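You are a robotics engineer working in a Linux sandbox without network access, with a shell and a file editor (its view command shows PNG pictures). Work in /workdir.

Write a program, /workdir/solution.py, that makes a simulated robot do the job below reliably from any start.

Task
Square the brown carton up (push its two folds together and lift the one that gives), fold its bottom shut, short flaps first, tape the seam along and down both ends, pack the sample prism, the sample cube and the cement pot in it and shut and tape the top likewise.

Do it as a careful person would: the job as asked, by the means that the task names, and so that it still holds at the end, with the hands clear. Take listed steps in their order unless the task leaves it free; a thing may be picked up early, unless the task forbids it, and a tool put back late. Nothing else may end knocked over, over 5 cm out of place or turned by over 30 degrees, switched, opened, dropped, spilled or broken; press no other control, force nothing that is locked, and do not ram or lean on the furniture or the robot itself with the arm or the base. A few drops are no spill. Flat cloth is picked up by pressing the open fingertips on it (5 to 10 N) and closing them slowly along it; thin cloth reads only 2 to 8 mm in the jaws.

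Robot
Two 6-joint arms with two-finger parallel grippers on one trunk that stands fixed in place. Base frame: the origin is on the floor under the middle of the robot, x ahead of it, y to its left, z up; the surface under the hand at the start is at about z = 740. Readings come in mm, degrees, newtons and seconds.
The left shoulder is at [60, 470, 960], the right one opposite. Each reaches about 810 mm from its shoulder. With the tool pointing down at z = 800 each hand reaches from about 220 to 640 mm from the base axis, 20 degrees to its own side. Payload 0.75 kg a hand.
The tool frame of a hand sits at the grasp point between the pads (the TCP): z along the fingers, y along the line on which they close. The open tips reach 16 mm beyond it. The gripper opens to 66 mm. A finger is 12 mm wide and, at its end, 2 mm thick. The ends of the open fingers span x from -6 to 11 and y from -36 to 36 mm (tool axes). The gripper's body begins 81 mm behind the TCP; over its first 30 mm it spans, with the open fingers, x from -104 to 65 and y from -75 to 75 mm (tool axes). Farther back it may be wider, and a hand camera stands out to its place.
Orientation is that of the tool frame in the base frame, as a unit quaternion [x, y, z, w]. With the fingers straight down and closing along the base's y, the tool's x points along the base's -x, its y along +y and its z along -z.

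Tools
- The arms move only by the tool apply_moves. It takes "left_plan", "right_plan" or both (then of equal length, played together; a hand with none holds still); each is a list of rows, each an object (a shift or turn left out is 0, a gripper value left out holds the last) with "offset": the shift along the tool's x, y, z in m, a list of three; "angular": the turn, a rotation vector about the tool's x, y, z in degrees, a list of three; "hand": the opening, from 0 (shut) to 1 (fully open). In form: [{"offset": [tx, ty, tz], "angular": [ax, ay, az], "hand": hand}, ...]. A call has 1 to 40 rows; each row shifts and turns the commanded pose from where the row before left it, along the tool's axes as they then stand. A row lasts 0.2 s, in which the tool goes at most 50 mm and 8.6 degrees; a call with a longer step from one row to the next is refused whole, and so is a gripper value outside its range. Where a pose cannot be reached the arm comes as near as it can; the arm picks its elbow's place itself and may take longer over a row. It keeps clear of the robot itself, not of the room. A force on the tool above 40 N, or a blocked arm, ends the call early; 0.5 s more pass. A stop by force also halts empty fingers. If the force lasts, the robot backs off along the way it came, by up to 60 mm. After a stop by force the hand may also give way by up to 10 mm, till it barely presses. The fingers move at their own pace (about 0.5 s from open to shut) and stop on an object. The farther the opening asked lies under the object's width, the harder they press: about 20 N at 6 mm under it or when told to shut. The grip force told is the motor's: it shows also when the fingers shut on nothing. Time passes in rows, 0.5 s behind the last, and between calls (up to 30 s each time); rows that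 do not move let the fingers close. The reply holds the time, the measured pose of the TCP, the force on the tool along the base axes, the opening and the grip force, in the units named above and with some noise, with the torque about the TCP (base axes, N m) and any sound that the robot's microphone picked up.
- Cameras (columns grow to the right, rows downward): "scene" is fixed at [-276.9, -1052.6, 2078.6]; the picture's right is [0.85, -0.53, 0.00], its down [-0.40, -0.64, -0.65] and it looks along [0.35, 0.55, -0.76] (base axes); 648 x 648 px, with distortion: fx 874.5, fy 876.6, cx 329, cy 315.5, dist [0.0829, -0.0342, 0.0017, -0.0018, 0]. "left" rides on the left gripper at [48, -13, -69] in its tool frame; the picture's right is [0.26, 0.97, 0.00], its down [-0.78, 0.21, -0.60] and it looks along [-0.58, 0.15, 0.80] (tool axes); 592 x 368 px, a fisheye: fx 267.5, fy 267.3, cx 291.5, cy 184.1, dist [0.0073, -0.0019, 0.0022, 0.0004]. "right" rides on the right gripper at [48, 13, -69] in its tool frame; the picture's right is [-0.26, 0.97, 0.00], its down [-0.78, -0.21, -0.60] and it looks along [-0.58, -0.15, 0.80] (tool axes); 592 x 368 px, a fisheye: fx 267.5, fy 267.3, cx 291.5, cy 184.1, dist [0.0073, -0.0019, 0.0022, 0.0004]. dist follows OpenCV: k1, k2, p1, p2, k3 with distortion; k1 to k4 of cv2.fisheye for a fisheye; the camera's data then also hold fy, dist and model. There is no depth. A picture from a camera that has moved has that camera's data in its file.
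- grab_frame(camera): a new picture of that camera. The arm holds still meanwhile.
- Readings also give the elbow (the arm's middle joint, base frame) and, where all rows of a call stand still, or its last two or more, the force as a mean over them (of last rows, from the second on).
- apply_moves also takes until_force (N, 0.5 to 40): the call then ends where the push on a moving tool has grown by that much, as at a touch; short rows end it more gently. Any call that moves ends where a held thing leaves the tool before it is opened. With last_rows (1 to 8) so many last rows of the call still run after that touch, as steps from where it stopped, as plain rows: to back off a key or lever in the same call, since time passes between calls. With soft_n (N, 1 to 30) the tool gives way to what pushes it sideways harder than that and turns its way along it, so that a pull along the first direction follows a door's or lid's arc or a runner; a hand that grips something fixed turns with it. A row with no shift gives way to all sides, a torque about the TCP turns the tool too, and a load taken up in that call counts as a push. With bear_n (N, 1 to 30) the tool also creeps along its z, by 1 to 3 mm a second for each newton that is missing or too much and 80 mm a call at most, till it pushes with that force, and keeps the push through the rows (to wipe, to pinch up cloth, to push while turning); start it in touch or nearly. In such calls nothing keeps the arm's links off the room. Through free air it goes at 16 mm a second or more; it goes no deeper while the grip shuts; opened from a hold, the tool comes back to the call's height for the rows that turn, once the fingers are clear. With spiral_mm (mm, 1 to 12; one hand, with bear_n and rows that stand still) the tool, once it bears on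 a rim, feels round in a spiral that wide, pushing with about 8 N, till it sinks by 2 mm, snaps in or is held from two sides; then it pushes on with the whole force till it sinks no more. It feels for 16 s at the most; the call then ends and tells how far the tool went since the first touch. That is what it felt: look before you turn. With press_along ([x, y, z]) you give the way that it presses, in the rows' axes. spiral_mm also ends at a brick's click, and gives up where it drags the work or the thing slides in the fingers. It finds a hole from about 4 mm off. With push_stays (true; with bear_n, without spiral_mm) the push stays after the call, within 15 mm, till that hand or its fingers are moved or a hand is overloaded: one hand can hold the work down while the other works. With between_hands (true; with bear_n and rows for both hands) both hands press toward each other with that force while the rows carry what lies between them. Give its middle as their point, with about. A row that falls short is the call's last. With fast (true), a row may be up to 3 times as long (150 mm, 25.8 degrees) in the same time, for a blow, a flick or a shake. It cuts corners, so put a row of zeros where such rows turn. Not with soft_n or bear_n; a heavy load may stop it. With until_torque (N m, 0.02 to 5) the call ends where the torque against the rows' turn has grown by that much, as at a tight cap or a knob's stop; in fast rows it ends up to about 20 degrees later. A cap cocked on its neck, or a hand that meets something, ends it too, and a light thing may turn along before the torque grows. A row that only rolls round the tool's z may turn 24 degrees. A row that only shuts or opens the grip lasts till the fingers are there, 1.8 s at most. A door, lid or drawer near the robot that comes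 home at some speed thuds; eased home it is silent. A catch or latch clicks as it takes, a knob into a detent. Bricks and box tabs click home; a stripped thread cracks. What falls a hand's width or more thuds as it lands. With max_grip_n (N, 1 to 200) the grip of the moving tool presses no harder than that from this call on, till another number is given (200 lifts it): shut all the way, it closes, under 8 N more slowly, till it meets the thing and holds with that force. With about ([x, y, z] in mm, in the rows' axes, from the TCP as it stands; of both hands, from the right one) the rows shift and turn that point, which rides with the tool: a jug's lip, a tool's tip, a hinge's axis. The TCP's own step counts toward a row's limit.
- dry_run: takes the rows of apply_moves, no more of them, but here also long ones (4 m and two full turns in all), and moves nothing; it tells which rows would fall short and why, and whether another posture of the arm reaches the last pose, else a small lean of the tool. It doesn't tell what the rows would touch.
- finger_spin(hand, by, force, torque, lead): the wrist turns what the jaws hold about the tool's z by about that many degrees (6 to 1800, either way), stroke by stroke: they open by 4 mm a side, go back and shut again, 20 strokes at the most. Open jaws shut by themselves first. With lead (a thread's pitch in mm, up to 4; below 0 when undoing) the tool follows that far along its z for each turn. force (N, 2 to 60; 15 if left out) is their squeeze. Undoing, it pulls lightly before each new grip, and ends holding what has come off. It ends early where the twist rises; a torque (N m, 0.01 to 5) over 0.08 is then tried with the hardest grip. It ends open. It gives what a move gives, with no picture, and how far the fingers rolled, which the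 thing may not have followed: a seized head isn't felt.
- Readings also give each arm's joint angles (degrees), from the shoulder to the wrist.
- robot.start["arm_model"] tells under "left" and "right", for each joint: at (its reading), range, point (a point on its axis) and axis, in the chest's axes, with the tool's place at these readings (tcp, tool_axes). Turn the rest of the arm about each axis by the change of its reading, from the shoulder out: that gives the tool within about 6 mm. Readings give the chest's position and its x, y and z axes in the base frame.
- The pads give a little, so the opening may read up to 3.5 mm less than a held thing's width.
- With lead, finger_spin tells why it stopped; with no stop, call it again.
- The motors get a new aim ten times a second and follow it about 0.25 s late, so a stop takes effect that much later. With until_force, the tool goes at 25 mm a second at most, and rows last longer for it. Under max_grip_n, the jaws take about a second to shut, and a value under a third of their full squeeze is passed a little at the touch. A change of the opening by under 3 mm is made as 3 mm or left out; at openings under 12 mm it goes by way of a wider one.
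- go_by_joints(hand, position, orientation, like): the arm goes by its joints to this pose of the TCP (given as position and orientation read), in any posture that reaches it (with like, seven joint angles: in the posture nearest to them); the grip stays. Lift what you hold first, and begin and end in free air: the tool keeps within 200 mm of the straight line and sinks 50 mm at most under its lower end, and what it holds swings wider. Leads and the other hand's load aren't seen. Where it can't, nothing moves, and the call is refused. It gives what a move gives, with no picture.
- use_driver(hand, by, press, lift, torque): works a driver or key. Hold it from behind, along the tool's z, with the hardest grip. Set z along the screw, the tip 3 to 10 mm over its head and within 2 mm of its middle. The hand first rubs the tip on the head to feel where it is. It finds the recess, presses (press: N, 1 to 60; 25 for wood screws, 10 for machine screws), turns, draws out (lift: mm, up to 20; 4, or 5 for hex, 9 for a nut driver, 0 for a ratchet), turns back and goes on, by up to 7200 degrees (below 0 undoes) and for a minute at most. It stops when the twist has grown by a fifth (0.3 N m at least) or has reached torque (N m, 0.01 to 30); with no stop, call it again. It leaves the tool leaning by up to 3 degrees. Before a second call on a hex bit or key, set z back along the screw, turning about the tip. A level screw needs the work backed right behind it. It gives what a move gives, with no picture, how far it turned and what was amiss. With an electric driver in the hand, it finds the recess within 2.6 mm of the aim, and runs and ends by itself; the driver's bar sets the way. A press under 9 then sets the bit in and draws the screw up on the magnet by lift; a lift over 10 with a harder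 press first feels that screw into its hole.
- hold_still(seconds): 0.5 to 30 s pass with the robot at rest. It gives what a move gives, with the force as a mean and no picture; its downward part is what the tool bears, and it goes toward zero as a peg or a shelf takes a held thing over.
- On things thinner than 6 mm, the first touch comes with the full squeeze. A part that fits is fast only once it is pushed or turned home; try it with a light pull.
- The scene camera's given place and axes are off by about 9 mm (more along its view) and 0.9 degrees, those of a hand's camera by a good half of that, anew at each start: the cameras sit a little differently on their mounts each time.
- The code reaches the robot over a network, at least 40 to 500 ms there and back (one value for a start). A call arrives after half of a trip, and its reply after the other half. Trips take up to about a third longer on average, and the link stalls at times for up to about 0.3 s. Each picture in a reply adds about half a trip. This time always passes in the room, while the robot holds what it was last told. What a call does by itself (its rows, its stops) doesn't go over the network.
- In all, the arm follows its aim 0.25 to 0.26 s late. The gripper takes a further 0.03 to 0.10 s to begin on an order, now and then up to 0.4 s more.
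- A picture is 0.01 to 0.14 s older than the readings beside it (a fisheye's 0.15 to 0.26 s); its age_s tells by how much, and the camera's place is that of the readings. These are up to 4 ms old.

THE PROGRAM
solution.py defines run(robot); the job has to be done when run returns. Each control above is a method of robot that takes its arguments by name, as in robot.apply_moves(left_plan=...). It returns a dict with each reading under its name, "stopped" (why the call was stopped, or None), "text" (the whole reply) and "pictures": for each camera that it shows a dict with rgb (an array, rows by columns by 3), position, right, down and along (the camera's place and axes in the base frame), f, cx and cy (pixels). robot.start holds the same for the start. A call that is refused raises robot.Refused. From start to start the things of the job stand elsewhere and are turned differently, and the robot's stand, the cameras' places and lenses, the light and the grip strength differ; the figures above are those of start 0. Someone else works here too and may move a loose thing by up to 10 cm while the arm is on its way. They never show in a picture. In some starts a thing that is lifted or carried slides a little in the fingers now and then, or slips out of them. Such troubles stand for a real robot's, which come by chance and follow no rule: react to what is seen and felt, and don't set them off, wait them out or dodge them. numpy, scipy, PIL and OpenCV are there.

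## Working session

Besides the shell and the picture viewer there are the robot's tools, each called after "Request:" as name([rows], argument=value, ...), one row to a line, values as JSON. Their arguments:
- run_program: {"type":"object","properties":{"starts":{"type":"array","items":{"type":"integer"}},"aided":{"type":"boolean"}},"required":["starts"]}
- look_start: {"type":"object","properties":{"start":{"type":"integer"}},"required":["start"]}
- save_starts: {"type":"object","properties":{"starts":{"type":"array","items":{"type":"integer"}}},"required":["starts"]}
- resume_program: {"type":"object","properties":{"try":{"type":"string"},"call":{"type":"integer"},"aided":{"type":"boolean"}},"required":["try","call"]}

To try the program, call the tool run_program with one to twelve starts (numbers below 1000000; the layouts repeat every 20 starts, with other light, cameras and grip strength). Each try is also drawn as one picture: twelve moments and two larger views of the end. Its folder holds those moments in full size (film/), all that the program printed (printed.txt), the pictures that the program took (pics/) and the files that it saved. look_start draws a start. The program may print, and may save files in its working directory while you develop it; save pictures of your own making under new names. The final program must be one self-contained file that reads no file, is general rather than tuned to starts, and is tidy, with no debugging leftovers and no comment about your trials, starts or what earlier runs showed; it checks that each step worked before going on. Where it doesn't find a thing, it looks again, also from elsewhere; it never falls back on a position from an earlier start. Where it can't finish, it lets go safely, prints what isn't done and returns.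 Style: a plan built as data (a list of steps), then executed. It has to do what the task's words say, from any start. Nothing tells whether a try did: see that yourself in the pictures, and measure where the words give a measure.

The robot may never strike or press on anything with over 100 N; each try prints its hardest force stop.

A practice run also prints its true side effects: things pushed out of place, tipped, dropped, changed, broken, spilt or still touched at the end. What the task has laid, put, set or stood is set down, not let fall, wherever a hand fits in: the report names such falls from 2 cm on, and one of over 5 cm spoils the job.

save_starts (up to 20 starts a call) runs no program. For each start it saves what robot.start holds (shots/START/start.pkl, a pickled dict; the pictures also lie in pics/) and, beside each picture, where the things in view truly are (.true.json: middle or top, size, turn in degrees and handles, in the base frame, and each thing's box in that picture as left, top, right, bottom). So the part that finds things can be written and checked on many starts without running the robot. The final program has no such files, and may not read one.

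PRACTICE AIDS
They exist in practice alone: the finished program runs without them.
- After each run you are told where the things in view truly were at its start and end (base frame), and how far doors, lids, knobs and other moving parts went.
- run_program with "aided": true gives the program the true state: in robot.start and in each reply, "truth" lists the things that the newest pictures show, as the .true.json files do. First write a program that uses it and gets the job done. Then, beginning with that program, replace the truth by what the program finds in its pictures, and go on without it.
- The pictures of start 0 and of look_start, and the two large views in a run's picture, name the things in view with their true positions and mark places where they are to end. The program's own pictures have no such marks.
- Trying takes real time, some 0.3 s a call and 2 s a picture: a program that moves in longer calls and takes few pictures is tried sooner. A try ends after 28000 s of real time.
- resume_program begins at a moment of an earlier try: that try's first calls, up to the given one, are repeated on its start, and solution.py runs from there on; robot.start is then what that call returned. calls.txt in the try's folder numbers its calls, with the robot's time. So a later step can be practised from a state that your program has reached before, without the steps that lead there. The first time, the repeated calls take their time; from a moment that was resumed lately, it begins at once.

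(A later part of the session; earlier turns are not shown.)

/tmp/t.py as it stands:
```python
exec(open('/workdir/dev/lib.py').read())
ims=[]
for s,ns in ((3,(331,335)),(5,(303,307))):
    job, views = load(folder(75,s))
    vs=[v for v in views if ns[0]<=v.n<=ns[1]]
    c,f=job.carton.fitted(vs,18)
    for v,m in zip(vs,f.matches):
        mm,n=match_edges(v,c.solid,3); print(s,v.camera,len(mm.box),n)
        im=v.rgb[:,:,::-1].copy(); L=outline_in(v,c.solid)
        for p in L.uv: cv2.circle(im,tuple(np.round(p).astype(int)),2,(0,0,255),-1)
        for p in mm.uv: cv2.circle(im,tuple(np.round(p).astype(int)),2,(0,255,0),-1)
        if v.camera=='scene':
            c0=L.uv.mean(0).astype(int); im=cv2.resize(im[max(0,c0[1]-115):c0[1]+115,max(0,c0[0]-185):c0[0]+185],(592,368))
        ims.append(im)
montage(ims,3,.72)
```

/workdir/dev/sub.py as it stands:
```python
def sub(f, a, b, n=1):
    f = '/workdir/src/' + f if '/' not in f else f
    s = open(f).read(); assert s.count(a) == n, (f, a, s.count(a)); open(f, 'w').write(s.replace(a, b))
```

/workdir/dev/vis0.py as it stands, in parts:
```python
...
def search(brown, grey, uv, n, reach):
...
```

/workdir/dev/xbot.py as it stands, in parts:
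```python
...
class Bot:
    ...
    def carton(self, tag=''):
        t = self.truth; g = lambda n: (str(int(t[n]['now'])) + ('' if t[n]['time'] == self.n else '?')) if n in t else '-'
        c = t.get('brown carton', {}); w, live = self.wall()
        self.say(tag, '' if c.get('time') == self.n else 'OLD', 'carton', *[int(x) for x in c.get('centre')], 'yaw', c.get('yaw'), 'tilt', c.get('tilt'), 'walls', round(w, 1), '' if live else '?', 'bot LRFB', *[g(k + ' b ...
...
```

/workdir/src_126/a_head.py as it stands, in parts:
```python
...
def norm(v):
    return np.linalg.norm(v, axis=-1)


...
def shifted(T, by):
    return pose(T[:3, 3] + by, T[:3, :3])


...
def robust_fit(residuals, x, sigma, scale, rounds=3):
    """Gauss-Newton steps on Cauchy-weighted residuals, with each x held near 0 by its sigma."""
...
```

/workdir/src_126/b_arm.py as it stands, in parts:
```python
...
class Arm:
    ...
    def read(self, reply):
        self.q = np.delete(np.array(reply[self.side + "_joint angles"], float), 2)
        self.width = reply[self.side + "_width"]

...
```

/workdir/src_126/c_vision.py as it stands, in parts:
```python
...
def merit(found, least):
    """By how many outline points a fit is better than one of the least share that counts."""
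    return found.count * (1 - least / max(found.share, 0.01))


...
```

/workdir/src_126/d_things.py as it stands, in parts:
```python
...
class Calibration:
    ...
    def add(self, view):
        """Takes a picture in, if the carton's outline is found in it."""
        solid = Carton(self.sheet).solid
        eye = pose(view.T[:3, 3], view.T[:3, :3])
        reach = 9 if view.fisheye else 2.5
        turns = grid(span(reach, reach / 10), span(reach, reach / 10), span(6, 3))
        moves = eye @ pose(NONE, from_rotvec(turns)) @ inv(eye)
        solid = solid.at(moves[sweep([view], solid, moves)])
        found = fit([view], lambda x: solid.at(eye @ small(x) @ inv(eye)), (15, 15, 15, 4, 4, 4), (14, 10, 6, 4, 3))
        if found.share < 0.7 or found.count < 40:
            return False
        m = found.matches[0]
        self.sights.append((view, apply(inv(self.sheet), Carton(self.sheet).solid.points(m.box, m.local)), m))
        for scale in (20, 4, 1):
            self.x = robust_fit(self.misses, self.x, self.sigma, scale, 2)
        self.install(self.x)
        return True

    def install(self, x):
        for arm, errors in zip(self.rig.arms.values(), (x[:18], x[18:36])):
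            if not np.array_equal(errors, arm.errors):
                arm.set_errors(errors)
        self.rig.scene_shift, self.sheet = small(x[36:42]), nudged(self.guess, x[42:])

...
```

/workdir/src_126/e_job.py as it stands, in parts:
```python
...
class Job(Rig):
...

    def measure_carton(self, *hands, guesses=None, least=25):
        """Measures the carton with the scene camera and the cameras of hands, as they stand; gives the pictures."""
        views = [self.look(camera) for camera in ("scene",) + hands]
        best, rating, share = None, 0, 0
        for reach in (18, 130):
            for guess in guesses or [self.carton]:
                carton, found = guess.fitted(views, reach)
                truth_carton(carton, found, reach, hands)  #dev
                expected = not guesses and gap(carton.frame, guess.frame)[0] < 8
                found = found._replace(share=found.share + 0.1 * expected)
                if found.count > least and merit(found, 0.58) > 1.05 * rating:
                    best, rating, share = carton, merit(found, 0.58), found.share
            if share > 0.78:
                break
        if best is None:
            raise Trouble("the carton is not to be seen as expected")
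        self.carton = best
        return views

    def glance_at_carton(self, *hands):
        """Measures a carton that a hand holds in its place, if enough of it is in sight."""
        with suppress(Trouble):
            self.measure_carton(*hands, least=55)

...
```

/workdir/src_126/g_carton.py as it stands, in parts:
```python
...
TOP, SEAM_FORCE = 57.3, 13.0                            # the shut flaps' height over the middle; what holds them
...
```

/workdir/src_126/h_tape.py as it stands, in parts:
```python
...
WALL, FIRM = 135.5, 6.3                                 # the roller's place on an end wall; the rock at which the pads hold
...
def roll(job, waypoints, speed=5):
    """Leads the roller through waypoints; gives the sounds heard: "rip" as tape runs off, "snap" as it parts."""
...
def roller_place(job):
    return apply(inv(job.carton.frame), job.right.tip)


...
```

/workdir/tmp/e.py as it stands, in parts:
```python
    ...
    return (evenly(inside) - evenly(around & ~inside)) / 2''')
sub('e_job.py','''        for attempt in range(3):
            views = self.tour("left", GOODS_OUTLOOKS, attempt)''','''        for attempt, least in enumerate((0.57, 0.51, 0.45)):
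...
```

```bash
cd /workdir && sed -n 175,373p src/h_tape.py
```

```text
    job.grip("right", 0, 12)
    width = job.grip("right", 0, 12)
    log('  gun width', width)  #dev
    if abs(width - 21) > 6:
        raise Trouble("the hand has missed the tape gun")
    job.gun = None
    hold_gun(job, SEAT * (0, 1, 1, 1, 1, 1))
    job.move(speed=10, right=holding_gun_up(job, place))
    job.travel("right", holding_gun_up(job, job.gun_home))
    hold_gun(job, SEAT)
    job.move(turn=3, rest=3, right=holding_gun_up(job, job.gun_home, 55))
    job.grip("right", 0)
    sight_gun(job)


# The roller's way: its place along the seam and above the carton's middle, the gun's pitch, the push along the seam
# and down, how far that push rocks the gun in the fingers (as last seen, if not given), and a shift aside.
WALL, FIRM = 135.5, 6.3                                 # the roller's place on an end wall; the rock at which the pads hold
TO_START = ((-156, 70, -68), (-156, 40, -78), (-156, 15, -86), (-138, 15, -86))
UP_START = ((15, -86), (28, -82), (40, -78), (50, -74))    # height and pitch; the push is what the tape needs to take
OVER_START = ((-WALL, 57, -70, 2, 0, 5), (-WALL, 66, -66, 0.5, 0, 2), (-122, 74, -63), (-108, 72, -62))
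FIRST_STRETCH = ((-108, 68, -62, 0.7, 5, 0.7), (-104, 68, -62, 1, 8, 3.3), (-88, 68, -62, 1, 10, 5.5), (-68, 68, -63, 1, 10, FIRM))
ALONG_SEAM = ((-40, 67, -62, 1, 10, FIRM), (0, 67, -60, 1, 10, FIRM), (40, 67, -58, 1, 9, FIRM), (75, 68, -52, 0.5, 7, FIRM),
              (100, 68, -45, 0.5, 5.5, FIRM), (112, 68, -38, 0.5, 4.5, 6))
OVER_END = ((114, 69, -35, 0, 3, 4), (116, 69, -35, 0, 1.5, 1), (120, 72, -35, 0, 0, -1.5), (139, 68, -35))
DOWN_END = tuple((WALL, height, -35, -5.5, 0, -FIRM, -4) for height in (36, 26, 15))
CUT = ((WALL, 4, -35, -5.5, 0, -FIRM, -4), *((WALL, 4, pitch, -3.2, 0, -FIRM, -4) for pitch in (-42, -50, -57)),
       (170, 2, -50))


def roller_at(job, along, height, pitch, forward=0, down=0, rock=None, aside=0):
    """The right hand's pose and push for the roller at a place over the carton; less steep if out of reach."""
    frame, seat = job.carton.frame, job.seat.copy()
    seat[1] = seat[1] if rock is None else rock
    give = np.interp(along, (-WALL, WALL), (2.6, 0.6))  # by which the loaded arm stands farther out than it reads

    def hand(less):
        R = frame[:3, :3] @ spin(1, 180 + pitch + less) @ spin(0, -90)
        return pose(apply(frame, (along, aside - give, height)) - R @ ROLLER, R) @ inv(gun_hold(seat))

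    return job.right.within_reach(hand), forward * job.carton.along - down * Z


def roll(job, waypoints, speed=5):
    """Leads the roller through waypoints; gives the sounds heard: "rip" as tape runs off, "snap" as it parts."""
    job.heard.clear()
    for waypoint in waypoints:
        job.move(speed=speed, turn=2, rest=2, right=roller_at(job, *waypoint))
        follow_gun(job)
        truth_roller(job, waypoint)  #dev
    return set(job.heard)


def on_start_wall(job, height, pitch, push):
    """A waypoint on the left wall, shifted against the drift that the wall's slight skew gives the roller."""
    return -WALL, height, pitch, push, 0, FIRM, job.carton.shear - 92


def stick_tape(job, height, pitch, pushes):
    """Presses the roller on the left wall, harder and then to either side, till tape runs off.

    Gives a push that keeps it running; the seam is taken to lie where the tape has stuck."""
    carton, most = job.carton, pushes[-1]
    for push, aside in [(push, 0) for push in pushes] + [(most, -8), (most, 8), (most + 1.5, 0)]:
        base = shifted(carton.base, aside * carton.frame[:3, 1])
        off_wall = [(-WALL - 5, height, pitch)] * int(gap(base, job.carton.base)[0] > 1)
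        job.carton = carton._replace(base=base)
        if "rip" in roll(job, off_wall + [on_start_wall(job, height, pitch, push)], 4):
            return np.clip(push + 0.5, 4.5, 6)
    raise Trouble("the tape does not take on the carton's end")


def climb_start_wall(job):
    """Sticks the tape's end on the left wall and rolls it up to the edge; gives the sounds heard on the way."""
    push = stick_tape(job, *UP_START[0], (3, 4, 5))
    heard = roll(job, [on_start_wall(job, *stop, push) for stop in UP_START[1:3]])
    if "rip" not in heard:
        push = stick_tape(job, *UP_START[2], (push + 1, push + 1.5))
    return heard | roll(job, [on_start_wall(job, *UP_START[3], push)])


def roller_place(job):
    return apply(inv(job.carton.frame), job.right.tip)


def meet_end_wall(job):
    """Brings the roller onto the right wall below its edge, on which it would ride up; gives the sounds heard."""
    heard = set()
    for height in (46, 40, 34):
        heard |= roll(job, [(141, height + 2, -35), (WALL, height, -35, -2.5, 0, -3.5, -2), (WALL, height, -35, -4.5, 0, -6, -4)], 4)
        if roller_place(job)[2] < TOP - 6:
            return heard
    raise Trouble("the roller does not get over the carton's edge")


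def press_beside_seam(job):
    """Moves the left fingertips out of the gun's way, to keep the carton from sliding."""
    beside = FOLD_NEAR._replace(offset=-20, radius=24)
    T, job.pressing = job.left.goal, False
    job.move(speed=8, left=[(T, -3 * Z), shifted(T, 14 * Z - 10 * job.carton.frame[:3, 1]),
                            on_flap(job, "left", beside, 90, above=16)[0], on_flap(job, "left", beside, 90, 14)])


def tape_seam(job):
    """Lays one strip up the left wall, along the seam and down the right wall, and cuts it."""
    near = shifted(job.right.goal, (job.carton.frame[0, 3] + 20 - job.right.tip[0]) * X + 50 * Z)
    job.move(speed=20, turn=4, right=[near, roller_at(job, 250, 100, -65, aside=60)])
    measure_gun(job)
    job.move(speed=20, turn=4, right=[roller_at(job, 60, 100, -55, aside=80), roller_at(job, -150, 100, -60, aside=60)])
    job.move(speed=5, left=(job.left.goal, job.left.push - 2.5 * Z))
    measure_gun(job)
    roll(job, TO_START, 8)
    heard = climb_start_wall(job) | roll(job, OVER_START + FIRST_STRETCH)
    press_beside_seam(job)
    job.glance_at_carton("left")
    heard |= roll(job, ALONG_SEAM) | roll(job, OVER_END, 4) | meet_end_wall(job) | roll(job, DOWN_END, 4)
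    cut = "snap" in roll(job, CUT, 5)
    job.move(speed=8, left=[(job.left.goal, -2 * Z), shifted(job.left.goal, 25 * Z), shifted(job.left.goal, 90 * Z)])
    if "snap" in heard or not cut:
        raise Trouble("the tape has not gone on in one strip")


def bare_places(carton, views):
    """The places along the seam and down the end walls that have the hue of the card beside them, and no gloss."""
    places = [(along, TOP, Z) for along in span(108, 18)]
    places += [(end * (HALF_LONG + BOARD), TOP - depth, end * carton.along) for end in (-1, 1) for depth in (12, 22, 32)]
    band, bare = span(14, 2), []
    for along, height, outward in places:
        points, contrasts = apply(carton.frame, grid((along,), np.r_[band, band / 2 - 44, band / 2 + 44], (height,))), []
        for view in views:
            if view.sees(points).all() and unit(view.T[:3, 3] - points[0]) @ outward > 0.2:
                brown, grey = (np.median(view.sample(tint, view.project(points)).reshape(3, -1), 1) for tint in ("brown", "grey"))
                contrasts.append(np.abs(brown[0] - brown[1:]).min() + 2 * max(grey[0] - grey[1:].max(), 0))
        log('  tape', along, height, np.round(100 * np.array(contrasts)))  #dev
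        if contrasts and max(contrasts) < 0.045:
            bare.append((along, height))
    return bare


def check_tape(job):
    """Looks at the strip from above and from both ends."""
    frame = job.carton.frame
    for side in SIDES:
        job.grip(side, 1)
    above = job.look_at("right", apply(frame, (-50, 0, TOP)), apply(frame, (30, 0, TOP + 220)))
    for side, end in reversed(SIGN.items()):
        job.face(side, apply(frame, (90 * end, 0, TOP)), apply(frame, (290 * end, 0, TOP + 130)))
    views = job.measure_carton(*SIDES)
    if job.carton.shows_open(views, job.gun):
        raise Trouble("the tape does not hold the flaps")
    if bare_places(job.carton, views + [above]):
        raise Trouble("the tape does not run all the way")


def lay_gun_down(job):
    """Stands the gun on its roller end at its first place and lets it swing flat in a light grip."""
    home, hold = job.gun_home, job.holds["right"][1]
    foot, grip = ROLLER * (1, 1, 0), apply(inv(hold), PINCH_POINT)

    def gun(pitch):
        return home @ pose(foot) @ pose(NONE, spin(1, pitch)) @ pose(-foot - 12 * sind(pitch) * X)

    def hand(pitch, dip):
        return pointing(apply(gun(pitch), grip), home[:3, 0], dip, at=PINCH_POINT)

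    along, _, height = roller_place(job)
    if along < WALL + 20:
        job.move(speed=15, turn=3, right=[roller_at(job, stop, 110, -60, aside=70) for stop in np.linspace(along, 280, 3)])
    elif along < 240:
        job.move(speed=8, turn=2, right=roller_at(job, 300, height + 10, -50))
    upright, dip = gun(72) @ inv(hold), 72 - atand(hold[0, 0], hold[2, 0])
    level_with = shifted(upright, (job.right.goal[0, 3] - upright[0, 3]) * X + 60 * Z)
    job.move(speed=20, turn=4, right=[level_with, shifted(upright, 45 * Z)])
    job.move(speed=6, rest=2, right=upright)
    job.right.load = (GUN_WEIGHT / 2, PINCH_POINT)
    job.grip("right", 0, 12)
    job.move(speed=7, turn=3, right=[hand(72 * (1 - t), dip + (90 - dip) * min(1, 1.3 * t)) for t in np.linspace(0.15, 1, 8)])
    job.forget_hold("right")
    job.gun = home
    job.move(rest=2, right=job.right.goal)
    job.grip("right", 1)
    job.shift("right", 120 * Z, speed=15)


def put_gun_back(job):
    """Lays the gun down, and anew if it does not lie as it did at first."""
    for _ in range(3):
        if "right" in job.holds:
            lay_gun_down(job)
            see_gun(job, 28)
        if job.gun is None:
            job.find_gun()
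        distance, angle = gap(job.gun, job.gun_home)
        if distance < 38 and angle < 20:
            return
        take_gun(job)
    raise Trouble("the tape gun does not come to lie in its place")
```

```bash
cd /workdir && cat src/z_plan.py; cat tmp/t.py; sed -n 340,365p src/g_carton.py
```

```text
# ---------------------------------------------------------------------------------------- plan

# After trouble in a step the robot regroups and goes on from the step named as `again`, or from the same one.
# A step that finds its work done passes.
Step = namedtuple("Step", "name action arguments again", defaults=((), None))
PLAN = [
    Step("calibrate", calibrate),
    Step("survey", survey),
    Step("make room", make_room),
    Step("open", open_carton),
    Step("square", square_up, again="open"),
    Step("stand", stand_bottom_up, again="open"),
    Step("centre bottom", centre_carton),
    Step("shut bottom", shut_bottom, again="centre bottom"),
    Step("take gun", take_gun, again="centre bottom"),
    Step("tape bottom", tape_seam, again="centre bottom"),
    Step("gun back", put_gun_back),
    Step("check bottom", check_tape, again="centre bottom"),
    Step("turn upright", turn_upright),
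    Step("centre top", centre_carton),
    Step("pack prism", pack, (PRISM,), again="centre top"),
    Step("pack cube", pack, (CUBE,), again="centre top"),
    Step("pack pot", pack, (POT,), again="centre top"),
    Step("shut top", shut_top, again="centre top"),
    Step("take gun again", take_gun, again="centre top"),
    Step("tape top", tape_seam, again="centre top"),
    Step("gun back again", put_gun_back),
    Step("check top", check_tape, again="centre top"),
    Step("hands clear", Job.go_home),
]
TRIES = 8
FAULTS = (Trouble, ValueError, ArithmeticError, LookupError)


def withdraw(job, side):
    """Draws a hand back from whatever it is at, and up."""
    arm = job.arms[side]
    with suppress(Trouble):
        job.move(speed=5, **{side: arm.goal})
    if side not in job.holds and arm.width > 5:
        job.grip(side, 1)
    for _ in range(3):
        back, up = -45 * arm.goal[:3, 2], 60 * Z
        ways = ((up, up / 2 + back), (up,), (back,)) if back[2] > 20 else ((back, up), (back,), (up,))
        for steps in ways if job.clearance(side, arm.aim) < 20 else ():
            with suppress(Trouble):
                job.shift(side, *steps, speed=12)
                break


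def let_go(job):
    """Sets down what the hands still hold and takes them out of the way, but for one that holds the seam."""
    job.call("hold_still", seconds=2)
    for side in [side for side in job.holds if job.arms[side].width < 10]:
        job.forget_hold(side)
    log('  let go', job.pressing, job.carton and apply(inv(job.carton.frame), job.left.tip))  #dev
    if job.pressing and abs(apply(inv(job.carton.frame), job.left.tip)[2] - TOP) > 9:
        job.pressing = False
        job.relax("left")
    free = SIDES[job.pressing:]
    for side in free:
        withdraw(job, side)
    if "left" in job.holds:
        put_back(job)
    if "right" in job.holds:
        lay_gun_down(job)
    job.go_home(*free)


def regroup(job):
    """Frees the hands after trouble, and finds again what may have moved."""
    let_go(job)
    if job.gun_home is None:
        return
    if job.pressing:
        with suppress(Trouble):
            job.look_round_carton(("right",))
    else:
        find_carton(job)
        lost = [good for good in GOODS if good.name not in job.places and good.name not in job.packed]
        if lost:
            job.find_goods(lost)


def run(robot):
    job, troubles, names = Job(robot), Counter(), [step.name for step in PLAN]
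    number, done, upset = 0, 0, False
    while number < len(PLAN) and max(troubles.values(), default=0) < TRIES:
        step = PLAN[number]
        if skip_step(job, number, step): number += 1; continue  #dev
        try:
            if upset:
                regroup(job)
                upset = False
            step.action(job, *step.arguments)
            number += 1
            done = max(done, number)
        except FAULTS as trouble:
            log('TROUBLE', trouble if isinstance(trouble, Trouble) else traceback.format_exc())  #dev
            print(f"{step.name}: {trouble}")
            troubles[step.name] += 1
            if step.again and not upset:
                number = names.index(step.again)
            upset = True
    if number < len(PLAN):
        job.pressing = False
        with suppress(*FAULTS):
            let_go(job)
        print("not done:", "; ".join(names[done:]))
import os; os.environ['OMP_NUM_THREADS']='1'
exec(open('/workdir/dev/lib.py').read())
import sys
VERBOSE[0]=False
for t,s in eval(sys.argv[1]):
  d=folder(t,s); D=pickle.load(open(d+'/dev.pkl','rb')); out=f'{t}:{s}'
  for k in eval(sys.argv[2]):
    job,views=load(d,'calibrate')
    vs=[v for v in views if v.step=='calibrate']; job.scene_shift=np.eye(4)
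    for v in vs:
        a=job.arms.get(v.camera); v.T=a.tool(v.q)@a.mount if a else v.given
    C=Calibration(job,find_sheet(vs[:1]*2+vs[:3])); C.sigma[36:39]*=k
    for v in vs: C.add(C.update(v))
    kept=C.weed(); x=C.x[36:42].copy(); shift=job.scene_shift
    out+=f' | k{k} {np.round(x[:3])} kept {kept[0]},{kept[-1]},{kept.mean():.2f} sheet {np.round(apply(C.sheet,(0,0,0))[:2])}'
    st=[s_ for s_ in D['states'] if s_[0].startswith('centre')][0]; restore(job,pickle.loads(st[2])); v=[v for v in views if v.camera=='scene' and v.n<=st[1]][-1]
    v.T=v.given@shift; c2,f=job.carton.fitted([v],18); out+=f' {gap(job.carton.frame,c2.frame)[0]:2.0f}/{f.share*100:3.0f}'
  print(out,flush=True)


def set_flaps(job, angle, *flaps):
    upper = job.carton.upper.copy()
    upper[list(flaps)] = angle
    job.carton = job.carton._replace(upper=upper)


def hold_seam(job):
    """Slides the left fingertips from the near flap onto the seam, so that they hold both long flaps alone."""
    job.move(speed=6, right=on_flap(job, "right", FOLD_FAR, 90, 11))
    set_flaps(job, 90, NEAR, FAR)
    job.carton = job.carton._replace(shear=SQUARE if job.carton.stance == "bottom up" else 180 - SQUARE)
    job.glance_at_carton(*SIDES)
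    across, ahead, nudge = FOLD_NEAR._replace(radius=92.5), job.carton.frame[:3, 1], 0.7
    job.move(speed=5, left=on_flap(job, "left", FOLD_NEAR, 84, 5))
    for angle, force in ((85, 4), (90, SEAM_FORCE)):
        T, push = on_flap(job, "left", across, angle, force)
        for _ in range(5):
            job.move(speed=5, left=(T, push + nudge * ahead))
            log('  crossing', nudge, apply(inv(job.carton.frame), job.left.tip))  #dev
            short = (apply(T, FINGERTIP) - job.left.tip) @ ahead
            if short < 3:
                break
            nudge += min(0.15 * short, 1)
        nudge = min(nudge, 0.7) + np.clip(0.15 * short, -1.2, 0)
```

```bash
cd /workdir && cat dev/sub.py; grep -n "^TOP\|TOP =\|TOP,\|HALF_LONG *[,=]" src/d_things.py | head -5; grep -n "def find_carton" -A32 src/g_carton.py; grep -n "def merit" -A6 src/*.py
```

```text
def sub(f, a, b, n=1):
    f = '/workdir/src/' + f if '/' not in f else f
    s = open(f).read(); assert s.count(a) == n, (f, a, s.count(a)); open(f, 'w').write(s.replace(a, b))
5:HALF_LONG, HALF_WIDE, BOARD, FLAP = 120.0, 85.0, 3.5, 86.2
8:def find_carton(job):
9-    """Measures the carton when it is not known how its walls and flaps stand."""
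10-    guesses = []
11-    for carton in filter(None, (job.carton, job.turning)):
12-        guesses.append(carton)
13-        if carton.stance == "lying":
14-            guesses += [carton._replace(shear=shear) for shear in (FLAT, 12, 24, 36, 50, 64, 78)]
15-        else:
16-            guesses += [carton._replace(upper=vec(near, short, far, short)) for near, far, short in FLAP_GUESSES]
17-        if carton.stance == "bottom up" and carton.upper.max() < 45:
18-            guesses += [carton._replace(base=nudged(carton.base, (0, 0, skew)), shear=90 - skew) for skew in (-25, 20, 38)]
19-    was_shut = (job.carton.upper == SHUT).all() and job.turning is None
20-    views = job.look_round_carton(guesses=guesses)
21-    shut, job.turning = job.carton._replace(upper=SHUT), None
22-    if job.carton.upper[[NEAR, FAR]].min() > 70 or was_shut and not shut.shows_open(views, job.gun):
23-        job.carton = shut
24-
25-
26-def sheet_path(job):
27-    """Base poses through which the flat carton can slide to its spot, well clear of the gun."""
28-    start, goal = job.carton.base, job.spot("lying")
29-    middle = pose(HALF_WIDE * X)
30-    A, B = start @ middle, goal @ middle
31-    rim = [(u, v, 0) for u in np.linspace(-120, 290, 15) for v in (-142, -70, 0, 70, 142)]
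32-    rated = []
33-    for left, early in itertools.product((0, 30, 60), (0, 0.5, 1)):
34-        via = pose(A[:3, 3] + (0.5 + early / 2) * (B[:3, 3] - A[:3, 3]) + left * Y, blend(A, B, 0.5 - early / 2)[:3, :3])
35-        path = [blend(P, Q, t) @ inv(middle) for P, Q in ((A, via), (via, B)) for t in (0.25, 0.5, 0.75, 1)]
36-        room = room_from([GUN.bounds(job.gun)], apply(np.array(path), rim)).min()
37-        rated.append((min(room, 15) - 0.03 * left - early, [start] + path))
38-    return max(rated, key=lambda r: r[0])[1]
39-
40-
src/c_vision.py:235:def merit(found, least):
src/c_vision.py-236-    """By how many outline points a fit is better than one of the least share that counts."""
src/c_vision.py-237-    return found.count * (1 - least / max(found.share, 0.01))
src/c_vision.py-238-
src/c_vision.py-239-
src/c_vision.py-240-class TopView:
src/c_vision.py-241-    """Pictures laid flat on a level plane: rows run along x, columns along y."""
```

```bash
cd /workdir && grep -n "def truth_roller" -A16 dev/*.py | cut -c1-220 | head -30; ls runs | tail -30 | tr '\n' ' '; cat dev/glance.py
```

```text
dev/fake_more.py:9:def truth_roller(job, w):
dev/fake_more.py-10-    c, r = job.right.balls(job.right.aim); c2, r2 = job.left.balls(job.left.aim); G = job.right.tool() @ job.holds['right'][1]
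dev/fake_more.py-11-    log(w, 'pitch', round(atand(G[2, 0], -G[:3, 0] @ job.carton.along)), 'room', (norm(c[:, None] - c2) - r[:, None] - r2).min(), job.right.aim)
dev/fake_more.py-12-follow_gun = measure_gun
dev/fake_more.py-13-Carton.shows_raised = lambda *a: False
dev/fake_more.py-14-class _V:
dev/fake_more.py-15-    def sees(self, p): return np.ones(len(p), bool)
dev/fake_more.py-16-    def project(self, p): return p[:, :2]
dev/fake_more.py-17-    def sample(self, name, uv): return np.full(len(uv), 1.0 * (name == 'red'))
dev/fake_more.py-18-Dry.look = lambda self, *a, **k: _V()
dev/fake_more.py-19-def tape_seen(*a): pass
dev/fake_more.py-20-Dry.measure_carton = lambda self, *h, **k: [_V()] * 3
dev/fake_more.py-21-Dry.feel = lambda self, side, T, push=NONE: (self.move(**{side: (T, push)}), 0)[1]
--
dev/patch.py:72:def truth_roller(job, w):
dev/patch.py-73-    G = job.right.tool() @ job.holds['right'][1]; p = apply(inv(job.carton.frame) @ G, ROLLER); H = job.holds['right'][1]
dev/patch.py-74-    t = true('blue tape gun'); c = true('inside top'); C = level(*c['centre'][:2], job.carton.frame[2, 3], (c['yaw'] + 180) % 180 - 180) if c else job.carton.frame
dev/patch.py-75-    q = t and apply(inv(C) @ job.right.tool() @ true_hold(job), ROLLER)
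dev/patch.py-76-    log('  roll', tuple(round(float(x), 1) if x % 1 else int(x) for x in w), f'sw {job.seat[0]:.1f}/{atand(true_hold(job)[0, 0], true_hold(job)[2, 0]):.1f} rk {job.seat[1]:.1f}' if t else '', 'at', np.rou
120_start87 120_start88 120_start89 120_start90 120_start92 120_start93 120_start94 120_start95 120_start99 121_start79 121_start81 121_start91 121_start99 122_start81 123_start99 124_start99 125_start99 126_start100 126_start101 126_start102 126_start103 126_start104 126_start105 126_start106 126_start107 126_start108 126_start96 126_start97 126_start98 127_start103 """glance.py TRY... : the carton's error before and after the mid-seam glance, and the roller's place on the end wall"""
import sys,glob,re
import numpy as np
num=lambda s:[float(x) for x in re.findall(r'-?\d+\.?\d*',s)]
for t in sys.argv[1:]:
  for d in sorted(glob.glob(f'runs/{int(t):03d}_start*')):
    try: L=open(d+'/log.txt').read().split('\n')
    except OSError: continue
    prior=None; out=None; intape=False
    for l in L:
        if '=====' in l: intape='===== tape' in l; end=l.split()[3][0] if intape else ''; out=''; seen=False
        m=re.search(r'carton (?:bottom up|upright) \[.*?\] (\S+) shear.*\((\d+), \'(\w*)\', (\d+), ([\d.]+)\) front wall \[(.*?)\] \| true cent \[(.*?)\] yaw (\S+)',l)
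        if m:
            b,tr=np.array(num(m[6])[:2]),np.array(num(m[7])[:2])
            if not intape: 
                if m[2]=='18' and (prior is None or prior[3]!=l.split()[0]): prior=(b,float(m[1]),tr,l.split()[0])
            elif not seen:
                seen=True; out=f'{d[5:8]}:{d[14:]}{end} moved {tr-prior[2]} pre {prior[0]-tr} post {b-tr} {float(m[1])-float(m[8]):.0f} ({m[4]},{m[5]})'
        m=re.search(r'roll \(135.5, (\d+), -35, -([45]).5.* rk (\S+) at \[(.*?)\]',l)
        if m and intape and (m[2]=='4' or m[1]=='26'):
            e=num(m[4]); out+=f' |{e[0]:.0f},{e[2]:.0f},{float(m[3]):.0f}'
            if m[1]=='26': print(re.sub(r'\.|(?<=\[) +','',re.sub(' +',' ',out)).replace(',0',',.'))
```

```bash
cd /workdir && grep -n "TOP" src/d_things.py | head -3; python3 - <<'E'
import glob,re,numpy as np
num=lambda s:[float(x) for x in re.findall(r'-?\d+\.?\d*',s)]
rows=[]
for d in sorted(glob.glob('runs/1[012]*')):
    try: L=open(d+'/log.txt').read().split('\n')
    except OSError: continue
    for l in L:
        m=re.search(r'roll \(135.5, (\d+), -35, -4.5.* at \[(.*?)\]',l)
        if m: e=num(m[2]); rows.append((d[5:],int(m[1]),e[0],e[2]))
print(len(rows))
a=np.array([r[2] for r in rows]); print(np.percentile(a,[0,5,25,50,75,95,100]))
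for r in rows:
    if r[2]<131 or r[3]>50: print(r)
E
```

```text
131
[115.  119.5 135.  136.  137.  138.  141. ]
('106_start20', 46, 133.0, 51.0)
('106_start20', 46, 129.0, 57.0)
('127_start103', 46, 117.0, 65.0)
('127_start103', 40, 115.0, 58.0)
('127_start103', 34, 116.0, 51.0)
('127_start103', 46, 119.0, 61.0)
('127_start103', 40, 120.0, 54.0)
('127_start103', 34, 119.0, 48.0)
('127_start103', 46, 118.0, 65.0)
('127_start103', 40, 119.0, 56.0)
('127_start103', 34, 123.0, 44.0)
```

```bash
cd /workdir && grep -n "TOP\b" src/[a-d]*.py | head -3; sed -n 1,12p src/d_things.py; grep -n "def fitted" -A40 src/d_things.py
```

```text
src/b_arm.py:21:PLATFORM_FRONT, PLATFORM_TOP = 172.0, 848.0             # of the slab that the arms stand on
src/b_arm.py:22:PLATFORM = (pose((PLATFORM_FRONT - 290, 0, PLATFORM_TOP - 130)), vec(300, 640, 140))
src/b_arm.py:23:TABLE_TOP = (pose((500, 0, TABLE - 200)), vec(1000, 1500, 200))
# -------------------------------------------------------------------------------------- things

# The carton's frame sits in its middle: x toward the right wall, y toward the far wall, z along
# the tube. Walls and flaps are listed near, right, far, left.
HALF_LONG, HALF_WIDE, BOARD, FLAP = 120.0, 85.0, 3.5, 86.2
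HINGES = vec(55.5, 52, 55.5, 52)
FLAT = 2.2                                              # the angle between the walls of the flat carton
SQUARE = 88.0                                           # that angle as shut flaps hold it
NEAR, RIGHT, FAR, LEFT = range(4)
OPEN, SHUT = np.zeros(4), np.full(4, 90.0)


61:    def fitted(self, views, reach):
62-        """The carton as the pictures show it within `reach` of here, and the fit."""
63-        carton = self
64-        for far, turn in ((reach, 30), (18, 6))[reach <= 18:]:
65-            moves = table_moves(carton.frame, far, far / 9, turn, turn / 4)
66-            carton = carton._replace(base=moves[sweep(views, carton.solid, moves, far / 9)] @ carton.base)
67-        tube = self.shear != FLAT
68-        free = np.r_[1, 1, 1, tube and self.upper[NEAR] != 90 and self.lower[NEAR] != 90, tube & (self.upper != 90)]
69-        found = fit(views, lambda x: carton.varied(x * free).solid, (8, 8, 4, 6, 3, 3, 3, 3), slack=2)
70-        return carton.varied(found.x * free), found
71-
72-    def flap_frame(self, flap, angle):
73-        """On an upper flap's hinge: x along it, z along the flap, y the way in which it folds."""
74-        return self.solid.frames[flap] @ pose(HINGES[flap] * Z, spin(0, -angle))
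75-
76-    def shows_open(self, views, gun):
77-        """Whether the pictures show brown where a long flap that is taken for shut would stick out if it were not."""
78-        body = self.solid if gun is None else self.solid + GUN.at(gun)
79-        body.halves += 4
80-        for flap, angle in itertools.product((NEAR, FAR), range(5, 80, 10)):
81-            points, shares = apply(self.flap_frame(flap, angle), grid(span(110, 10), (0,), range(15, 85, 7))), []
82-            for view in views:
83-                eye = view.T[:3, 3]
84-                uv = view.project(points[view.sees(points) & np.isinf(body.cast(eye, unit(points - eye))[0])])
85-                if len(uv) > 7:
86-                    shares.append(np.mean((view.sample("brown", uv) > 0.075) & (view.sample("light", uv) > 0.15)))
87-            log('   raised?', flap, angle, np.round(shares, 2))  #dev
88-            if shares and min(shares) > 0.8:
89-                return True
90-        return False
91-
92-
93-def find_sheet(views):
94-    """Roughly where the flat carton lies."""
95-    plane = TopView((0, 800), (-700, 400), 6)
96-    brown = plane.votes(views, "brown", TABLE + 5, 0.075)
97-    score, x, y, yaw = plane.peaks(range(-180, 0, 3), lambda yaw: plane.respond(
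98-        brown, yaw, 300, lambda u, v: contrast(rectangle(u, v, 205, 142), rectangle(u, v, 235, 172))))[0]
99-    log('sheet score', score)  #dev
100-    if score < 0.25:
101-        raise Trouble("the flat carton is not to be seen")
```

```bash
cd /workdir && grep -n "^[A-Z_, ]*\bTOP\b[A-Z_, ]*=" src/*.py; python3 dev/glance.py 106 111 115 118 127 2>/dev/null | cut -c1-150 | awk '{print}' | grep -o "([0-9]*,[0-9.]*)" | tr -d '()' | cut -d, -f2 | sort -n | tr '\n' ' '
```

```text
src/g_carton.py:289:TOP, SEAM_FORCE = 57.3, 13.0                            # the shut flaps' height over the middle; what holds them
.68 .71 .71 .74 .75 .78 .78 .83 .83 .83 .83 .87 .88 .88 .88 .89 .89 .9 .9 .9 .9 .9 .9 .91 .91 .91 .92 .92 .93 .93 .93 .93 .93 .94 .94 .94 .95 .95 .95 .95 .96 .96 .96 .97 .97 .97 .97 .97 .98 .98 .98 .98 .98 .98 .98 .98 .99 .99 10 10 10 10 
```

```bash
cd /workdir && python3 - <<'E'
exec(open('dev/sub.py').read())
sub('d_things.py','''            self.x = robust_fit(self.misses, self.x, self.sigma, scale, 2)
        self.install(self.x)
        return True
''','''            self.x = robust_fit(self.misses, self.x, self.sigma, scale, 2)
        if norm(self.x[36:39]) > 22:                    # the outline alone hardly tells the scene camera's shift from its turn
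            self.sigma[36:39] = 3, 3, 5
            for scale in (4, 1):
                self.x = robust_fit(self.misses, self.x, self.sigma, scale, 2)
        self.install(self.x)
        return True
''')
sub('e_job.py','''guesses=None, least=25):''','''guesses=None, points=25, accord=0.58):''')
sub('e_job.py','''                if found.count > least and merit(found, 0.58) > 1.05 * rating:
                    best, rating, share = carton, merit(found, 0.58), found.share''','''                if found.count > points and merit(found, accord) > 1.05 * rating:
                    best, rating, share = carton, merit(found, accord), found.share''')
sub('e_job.py','''if enough of it is in sight."""
        with suppress(Trouble):
            self.measure_carton(*hands, least=55)''','''if enough of it is clearly in sight."""
        with suppress(Trouble):
            self.measure_carton(*hands, points=55, accord=0.78)''')
sub('h_tape.py','''    for height in (46, 40, 34):
        heard |= roll(job, [(141, height + 2, -35), (WALL, height, -35, -2.5, 0, -3.5, -2), (WALL, height, -35, -4.5, 0, -6, -4)], 4)
        if roller_place(job)[2] < TOP - 6:
            return heard
''','''    for height in (46, 40, 34, 34):
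        heard |= roll(job, [(141, height + 2, -35), (WALL, height, -35, -2.5, 0, -3.5, -2), (WALL, height, -35, -4.5, 0, -6, -4)], 4)
        along, _, reached = roller_place(job)
        if along < WALL - 9 and reached < TOP + 3:      # the wall lies farther in than measured
            job.carton = job.carton._replace(base=shifted(job.carton.base, (along - WALL) * job.carton.along))
        elif reached < TOP - 6:
            return heard
''')
E
grep -n "least=" src/*.py | cut -c1-160; grep -n "def robust_fit" -A22 src/*.py; grep -n "def shifted" -A4 src/a_head.py; grep -n "def along" -B1 -A4 src/d_things.py
```

```text
src/f_goods.py:91:def look_again(job, good, reach=14, least=0.58):
src/f_goods.py:107:        if look_again(job, good, least=least) and gap(target(), job.left.goal)[1] < 35:
src/a_head.py:153:def robust_fit(residuals, x, sigma, scale, rounds=3):
src/a_head.py-154-    """Gauss-Newton steps on Cauchy-weighted residuals, with each x held near 0 by its sigma."""
src/a_head.py-155-    for _ in range(rounds):
src/a_head.py-156-        r = residuals(x)
src/a_head.py-157-        J = np.column_stack([(residuals(x + 0.01 * e) - r) / 0.01 for e in np.eye(len(x))])
src/a_head.py-158-        w = 1 / (scale ** 2 + r ** 2)
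src/a_head.py-159-        x = x - np.linalg.solve(J.T * w @ J + np.diag(sigma ** -2.0), J.T @ (w * r) + x / sigma ** 2)
src/a_head.py-160-    return x
src/a_head.py-161-
src/a_head.py-162-
120:def shifted(T, by):
121-    return pose(T[:3, 3] + by, T[:3, :3])
122-
123-
124-def turned(T, axis, angle, about):
46-    @property
47:    def along(self):
48-        return self.base[:3, 0]
49-
50-    @property
51-    def solid(self):
```

```bash
cd /workdir && cat dev/build | head -40; head -12 dev/lib.py | cut -c1-200
```

```text
#!/usr/bin/env python3
"""build [final] [from TRY[:START] STEP] [until STEP] [extra FILE]"""
import sys, glob, os, pickle, re
os.chdir('/workdir'); a = sys.argv[1:]
src = ''.join(open(f).read() for f in sorted(glob.glob('src/[a-z]_*.py')))
if 'final' in a: src = ''.join(l for l in src.splitlines(True) if not l.rstrip().endswith('#dev'))
else:
    src += open('dev/patch.py').read()
    if 'extra' in a: src += open('dev/' + a[a.index('extra') + 1]).read()
    if 'from' in a:
        t, step = a[a.index('from') + 1:][:2]; t = t.split(':')
        d = glob.glob(f'runs/{int(t[0]):03d}_start{t[1] if len(t) > 1 else "*"}')[0]
        s = [s for s in pickle.load(open(d + '/dev.pkl', 'rb'))['states'] if s[0].startswith(step.split('#')[0])][int((step + '#-1').split('#')[1])]
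        name = a[a.index('as') + 1] if 'as' in a else s[0]
        src += f'RESUME = {(name, s[1], s[2])!r}\n'; print(d, 'call', s[1], s[0])
    if 'upset' in a: src += 'UPSET = True\n'
    if 'until' in a: src += f"UNTIL = [s.name for s in PLAN if s.name.startswith({a[a.index('until') + 1]!r})][0]\n"
compile(src, 'solution.py', 'exec'); open('solution.py', 'w').write(src)
"""exec this: the program's names, plus loaders for the views of a try"""
import glob, os, json, pickle
exec(''.join(open(f).read() for f in sorted(glob.glob('/workdir/src/[a-z]_*.py'))) + open('/workdir/dev/patch.py').read())
def log(*a): print(*[round(float(x), 2) if isinstance(x, (float, np.floating)) else x for x in a]) if VERBOSE[0] else None
VERBOSE = [True]
def folder(t, s=None): return glob.glob(f'/workdir/runs/{int(t):03d}_start{"*" if s is None else s}')[0]
class NoRobot:
    class Refused(Exception): pass
    start = pickle.load(open('/workdir/shots/0/start.pkl', 'rb'))
def load(d, step='end'):
    D = pickle.load(open(d + '/dev.pkl', 'rb')); job = Job(NoRobot)
    restore(job, pickle.loads([s for s in D['states'] if s[0].startswith(step)][-1][2]))
```

```bash
cd /workdir && ls runs/127_start103/dev.pkl runs/118_*/dev.pkl runs/115_*/dev.pkl 2>/dev/null | head -8; time python3 tmp/t.py "[(127,103)]" "(1,)"
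```

```text
runs/118_start62/dev.pkl
runs/118_start63/dev.pkl
runs/118_start65/dev.pkl
runs/118_start67/dev.pkl
runs/118_start71/dev.pkl
runs/118_start82/dev.pkl
runs/118_start83/dev.pkl
runs/118_start91/dev.pkl
127:103 | k1 [-3. -7. -7.] kept True,True,1.00 sheet [285. -75.]  5/ 93
real	0m35.038s
user	0m31.891s
sys	0m1.054s
```

```bash
cd /workdir && cat runs/126_start103/printed.txt | cut -c1-170; wc -l runs/126_start103/calls.txt; grep -n -i "leaves\|slip\|thud\|stopped" runs/126_start103/calls.txt | cut -c1-200 | head; sed -n 700,703p runs/126_start103/calls.txt | cut -c1-200; cat dev/calls_pics.py
```

```text
make room: the cement pot is no longer under the hand
make room: stopped in row 5 (left hand): the held thing left the tool
check bottom: the tape does not run all the way
tape bottom: the tape has not gone on in one strip
gun back: stopped in row 12 (right hand): the held thing left the tool
gun back: the carton is not to be seen as expected
gun back: the carton is not to be seen as expected
gun back: the carton is not to be seen as expected
gun back: the carton is not to be seen as expected
gun back: the carton is not to be seen as expected
gun back: the carton is not to be seen as expected
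gun back: the carton is not to be seen as expected
not done: check bottom; turn upright; centre top; pack prism; pack cube; pack pot; shut top; take gun again; tape top; gun back again; check top; hands clear
1422 runs/126_start103/calls.txt
700 1129.4 s grab_frame
701 1132.4 s apply_moves
702 1133.6 s hold_still
703 1133.9 s grab_frame
"""calls_pics.py FOLDER CALL... : mosaic of the pictures grabbed at these calls -> tmp/s.png"""
import sys, glob, os, cv2, numpy as np
d = glob.glob('/workdir/runs/' + sys.argv[1] + '*')[0]
calls = [int(l.split()[0]) for l in open(d + '/calls.txt') if 'grab_frame' in l]
files = sorted(glob.glob(d + '/pics/*.png'), key=lambda f: int(os.path.basename(f).split('_')[0]))[-len(calls):]
F = dict(zip(calls, files)); ims = []
for c in map(int, sys.argv[2:]):
    im = cv2.imread(F[c]); im = cv2.resize(im, (592, 368)) if im.shape[0] == 368 else cv2.resize(im[140:508, 28:620], (592, 368))
    cv2.putText(im, f'{c} {os.path.basename(F[c])}', (4, 16), 0, 0.6, (0, 255, 255), 2); ims.append(im)
while len(ims) % 3: ims.append(0 * ims[0])
cv2.imwrite('/workdir/tmp/s.png', np.vstack([np.hstack(ims[i:i + 3]) for i in range(0, len(ims), 3)]))
```

```bash
cd /workdir && python3 - <<'E'
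import glob,os
d='runs/126_start103'
calls=[(int(l.split()[0]),l.split()[1]) for l in open(d+'/calls.txt') if 'grab_frame' in l]
files=sorted(glob.glob(d+'/pics/*.png'),key=lambda f:int(os.path.basename(f).split('_')[0]))[-len(calls):]
print([(c,t) for (c,t),f in zip(calls,files) if 'scene' in f and c>1000])
print([(c,os.path.basename(f).split('_')[1][0]) for (c,t),f in zip(calls,files) if c>1180 and c<1340])
E
```

```text
[(1003, '1595.5'), (1007, '1600.1'), (1011, '1605.3'), (1015, '1610.3'), (1019, '1616.2'), (1023, '1622.1'), (1027, '1628.0'), (1031, '1635.3'), (1052, '1691.8'), (1058, '1715.0'), (1062, '1719.9'), (1066, '1725.0'), (1074, '1737.6'), (1100, '1785.8'), (1104, '1793.8'), (1109, '1803.3'), (1113, '1810.0'), (1117, '1815.3'), (1121, '1820.4'), (1125, '1824.9'), (1129, '1830.1'), (1133, '1834.8'), (1137, '1839.9'), (1141, '1844.8'), (1145, '1849.8'), (1149, '1854.8'), (1153, '1859.9'), (1157, '1865.4'), (1161, '1870.5'), (1165, '1875.2'), (1169, '1879.7'), (1173, '1884.6'), (1177, '1889.4'), (1179, '1895.2'), (1185, '1903.1'), (1189, '1909.6'), (1193, '1915.9'), (1197, '1922.8'), (1201, '1929.4'), (1205, '1935.5'), (1209, '1940.6'), (1213, '1945.2'), (1217, '1950.1'), (1221, '1955.5'), (1225, '1960.7'), (1229, '1965.4'), (1233, '1969.8'), (1237, '1975.0'), (1241, '1979.7'), (1245, '1984.5'), (1249, '1989.5'), (1253, '1995.4'), (1257, '2001.3'), (1261, '2006.9'), (1265, '2014.2'), (1279, '2040.7'), (1286, '2064.7'), (1300, '2102.0'), (1307, '2126.1'), (1321, '2163.3'), (1328, '2186.9'), (1342, '2224.6'), (1349, '2248.4'), (1363, '2285.5'), (1370, '2309.4'), (1384, '2345.9'), (1391, '2370.6'), (1405, '2409.2'), (1412, '2433.6')]
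[(1181, 'l'), (1184, 'r'), (1185, 's'), (1188, 'r'), (1189, 's'), (1192, 'r'), (1193, 's'), (1196, 'r'), (1197, 's'), (1200, 'r'), (1201, 's'), (1204, 'r'), (1205, 's'), (1208, 'r'), (1209, 's'), (1212, 'r'), (1213, 's'), (1216, 'r'), (1217, 's'), (1220, 'r'), (1221, 's'), (1224, 'r'), (1225, 's'), (1228, 'r'), (1229, 's'), (1232, 'r'), (1233, 's'), (1236, 'r'), (1237, 's'), (1240, 'r'), (1241, 's'), (1244, 'r'), (1245, 's'), (1248, 'r'), (1249, 's'), (1252, 'r'), (1253, 's'), (1256, 'r'), (1257, 's'), (1260, 'r'), (1261, 's'), (1264, 'r'), (1265, 's'), (1279, 's'), (1281, 'l'), (1283, 'r'), (1286, 's'), (1288, 'l'), (1290, 'r'), (1300, 's'), (1302, 'l'), (1304, 'r'), (1307, 's'), (1309, 'l'), (1311, 'r'), (1321, 's'), (1323, 'l'), (1325, 'r'), (1328, 's'), (1330, 'l'), (1332, 'r')]
```

```bash
cd /workdir && python3 dev/calls_pics.py 126_start103 1179 1237 1257 1265 1264 1279 1281 1283 1286; sed -n 1265,1279p runs/126_start103/calls.txt | tr '\n' ';'
```

```text
1265 2014.2 s grab_frame;1266 2019.4 s apply_moves;1267 2022.5 s apply_moves;1268 2023.5 s go_by_joints;1269 2026.3 s hold_still;1270 2027.5 s apply_moves;1271 2028.7 s apply_moves;1272 2030.5 s go_by_joints;1273 2032.2 s go_by_joints;1274 2033.8 s go_by_joints;1275 2035.3 s go_by_joints;1276 2037.0 s go_by_joints;1277 2038.5 s go_by_joints;1278 2040.4 s go_by_joints;1279 2040.7 s grab_frame;
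```

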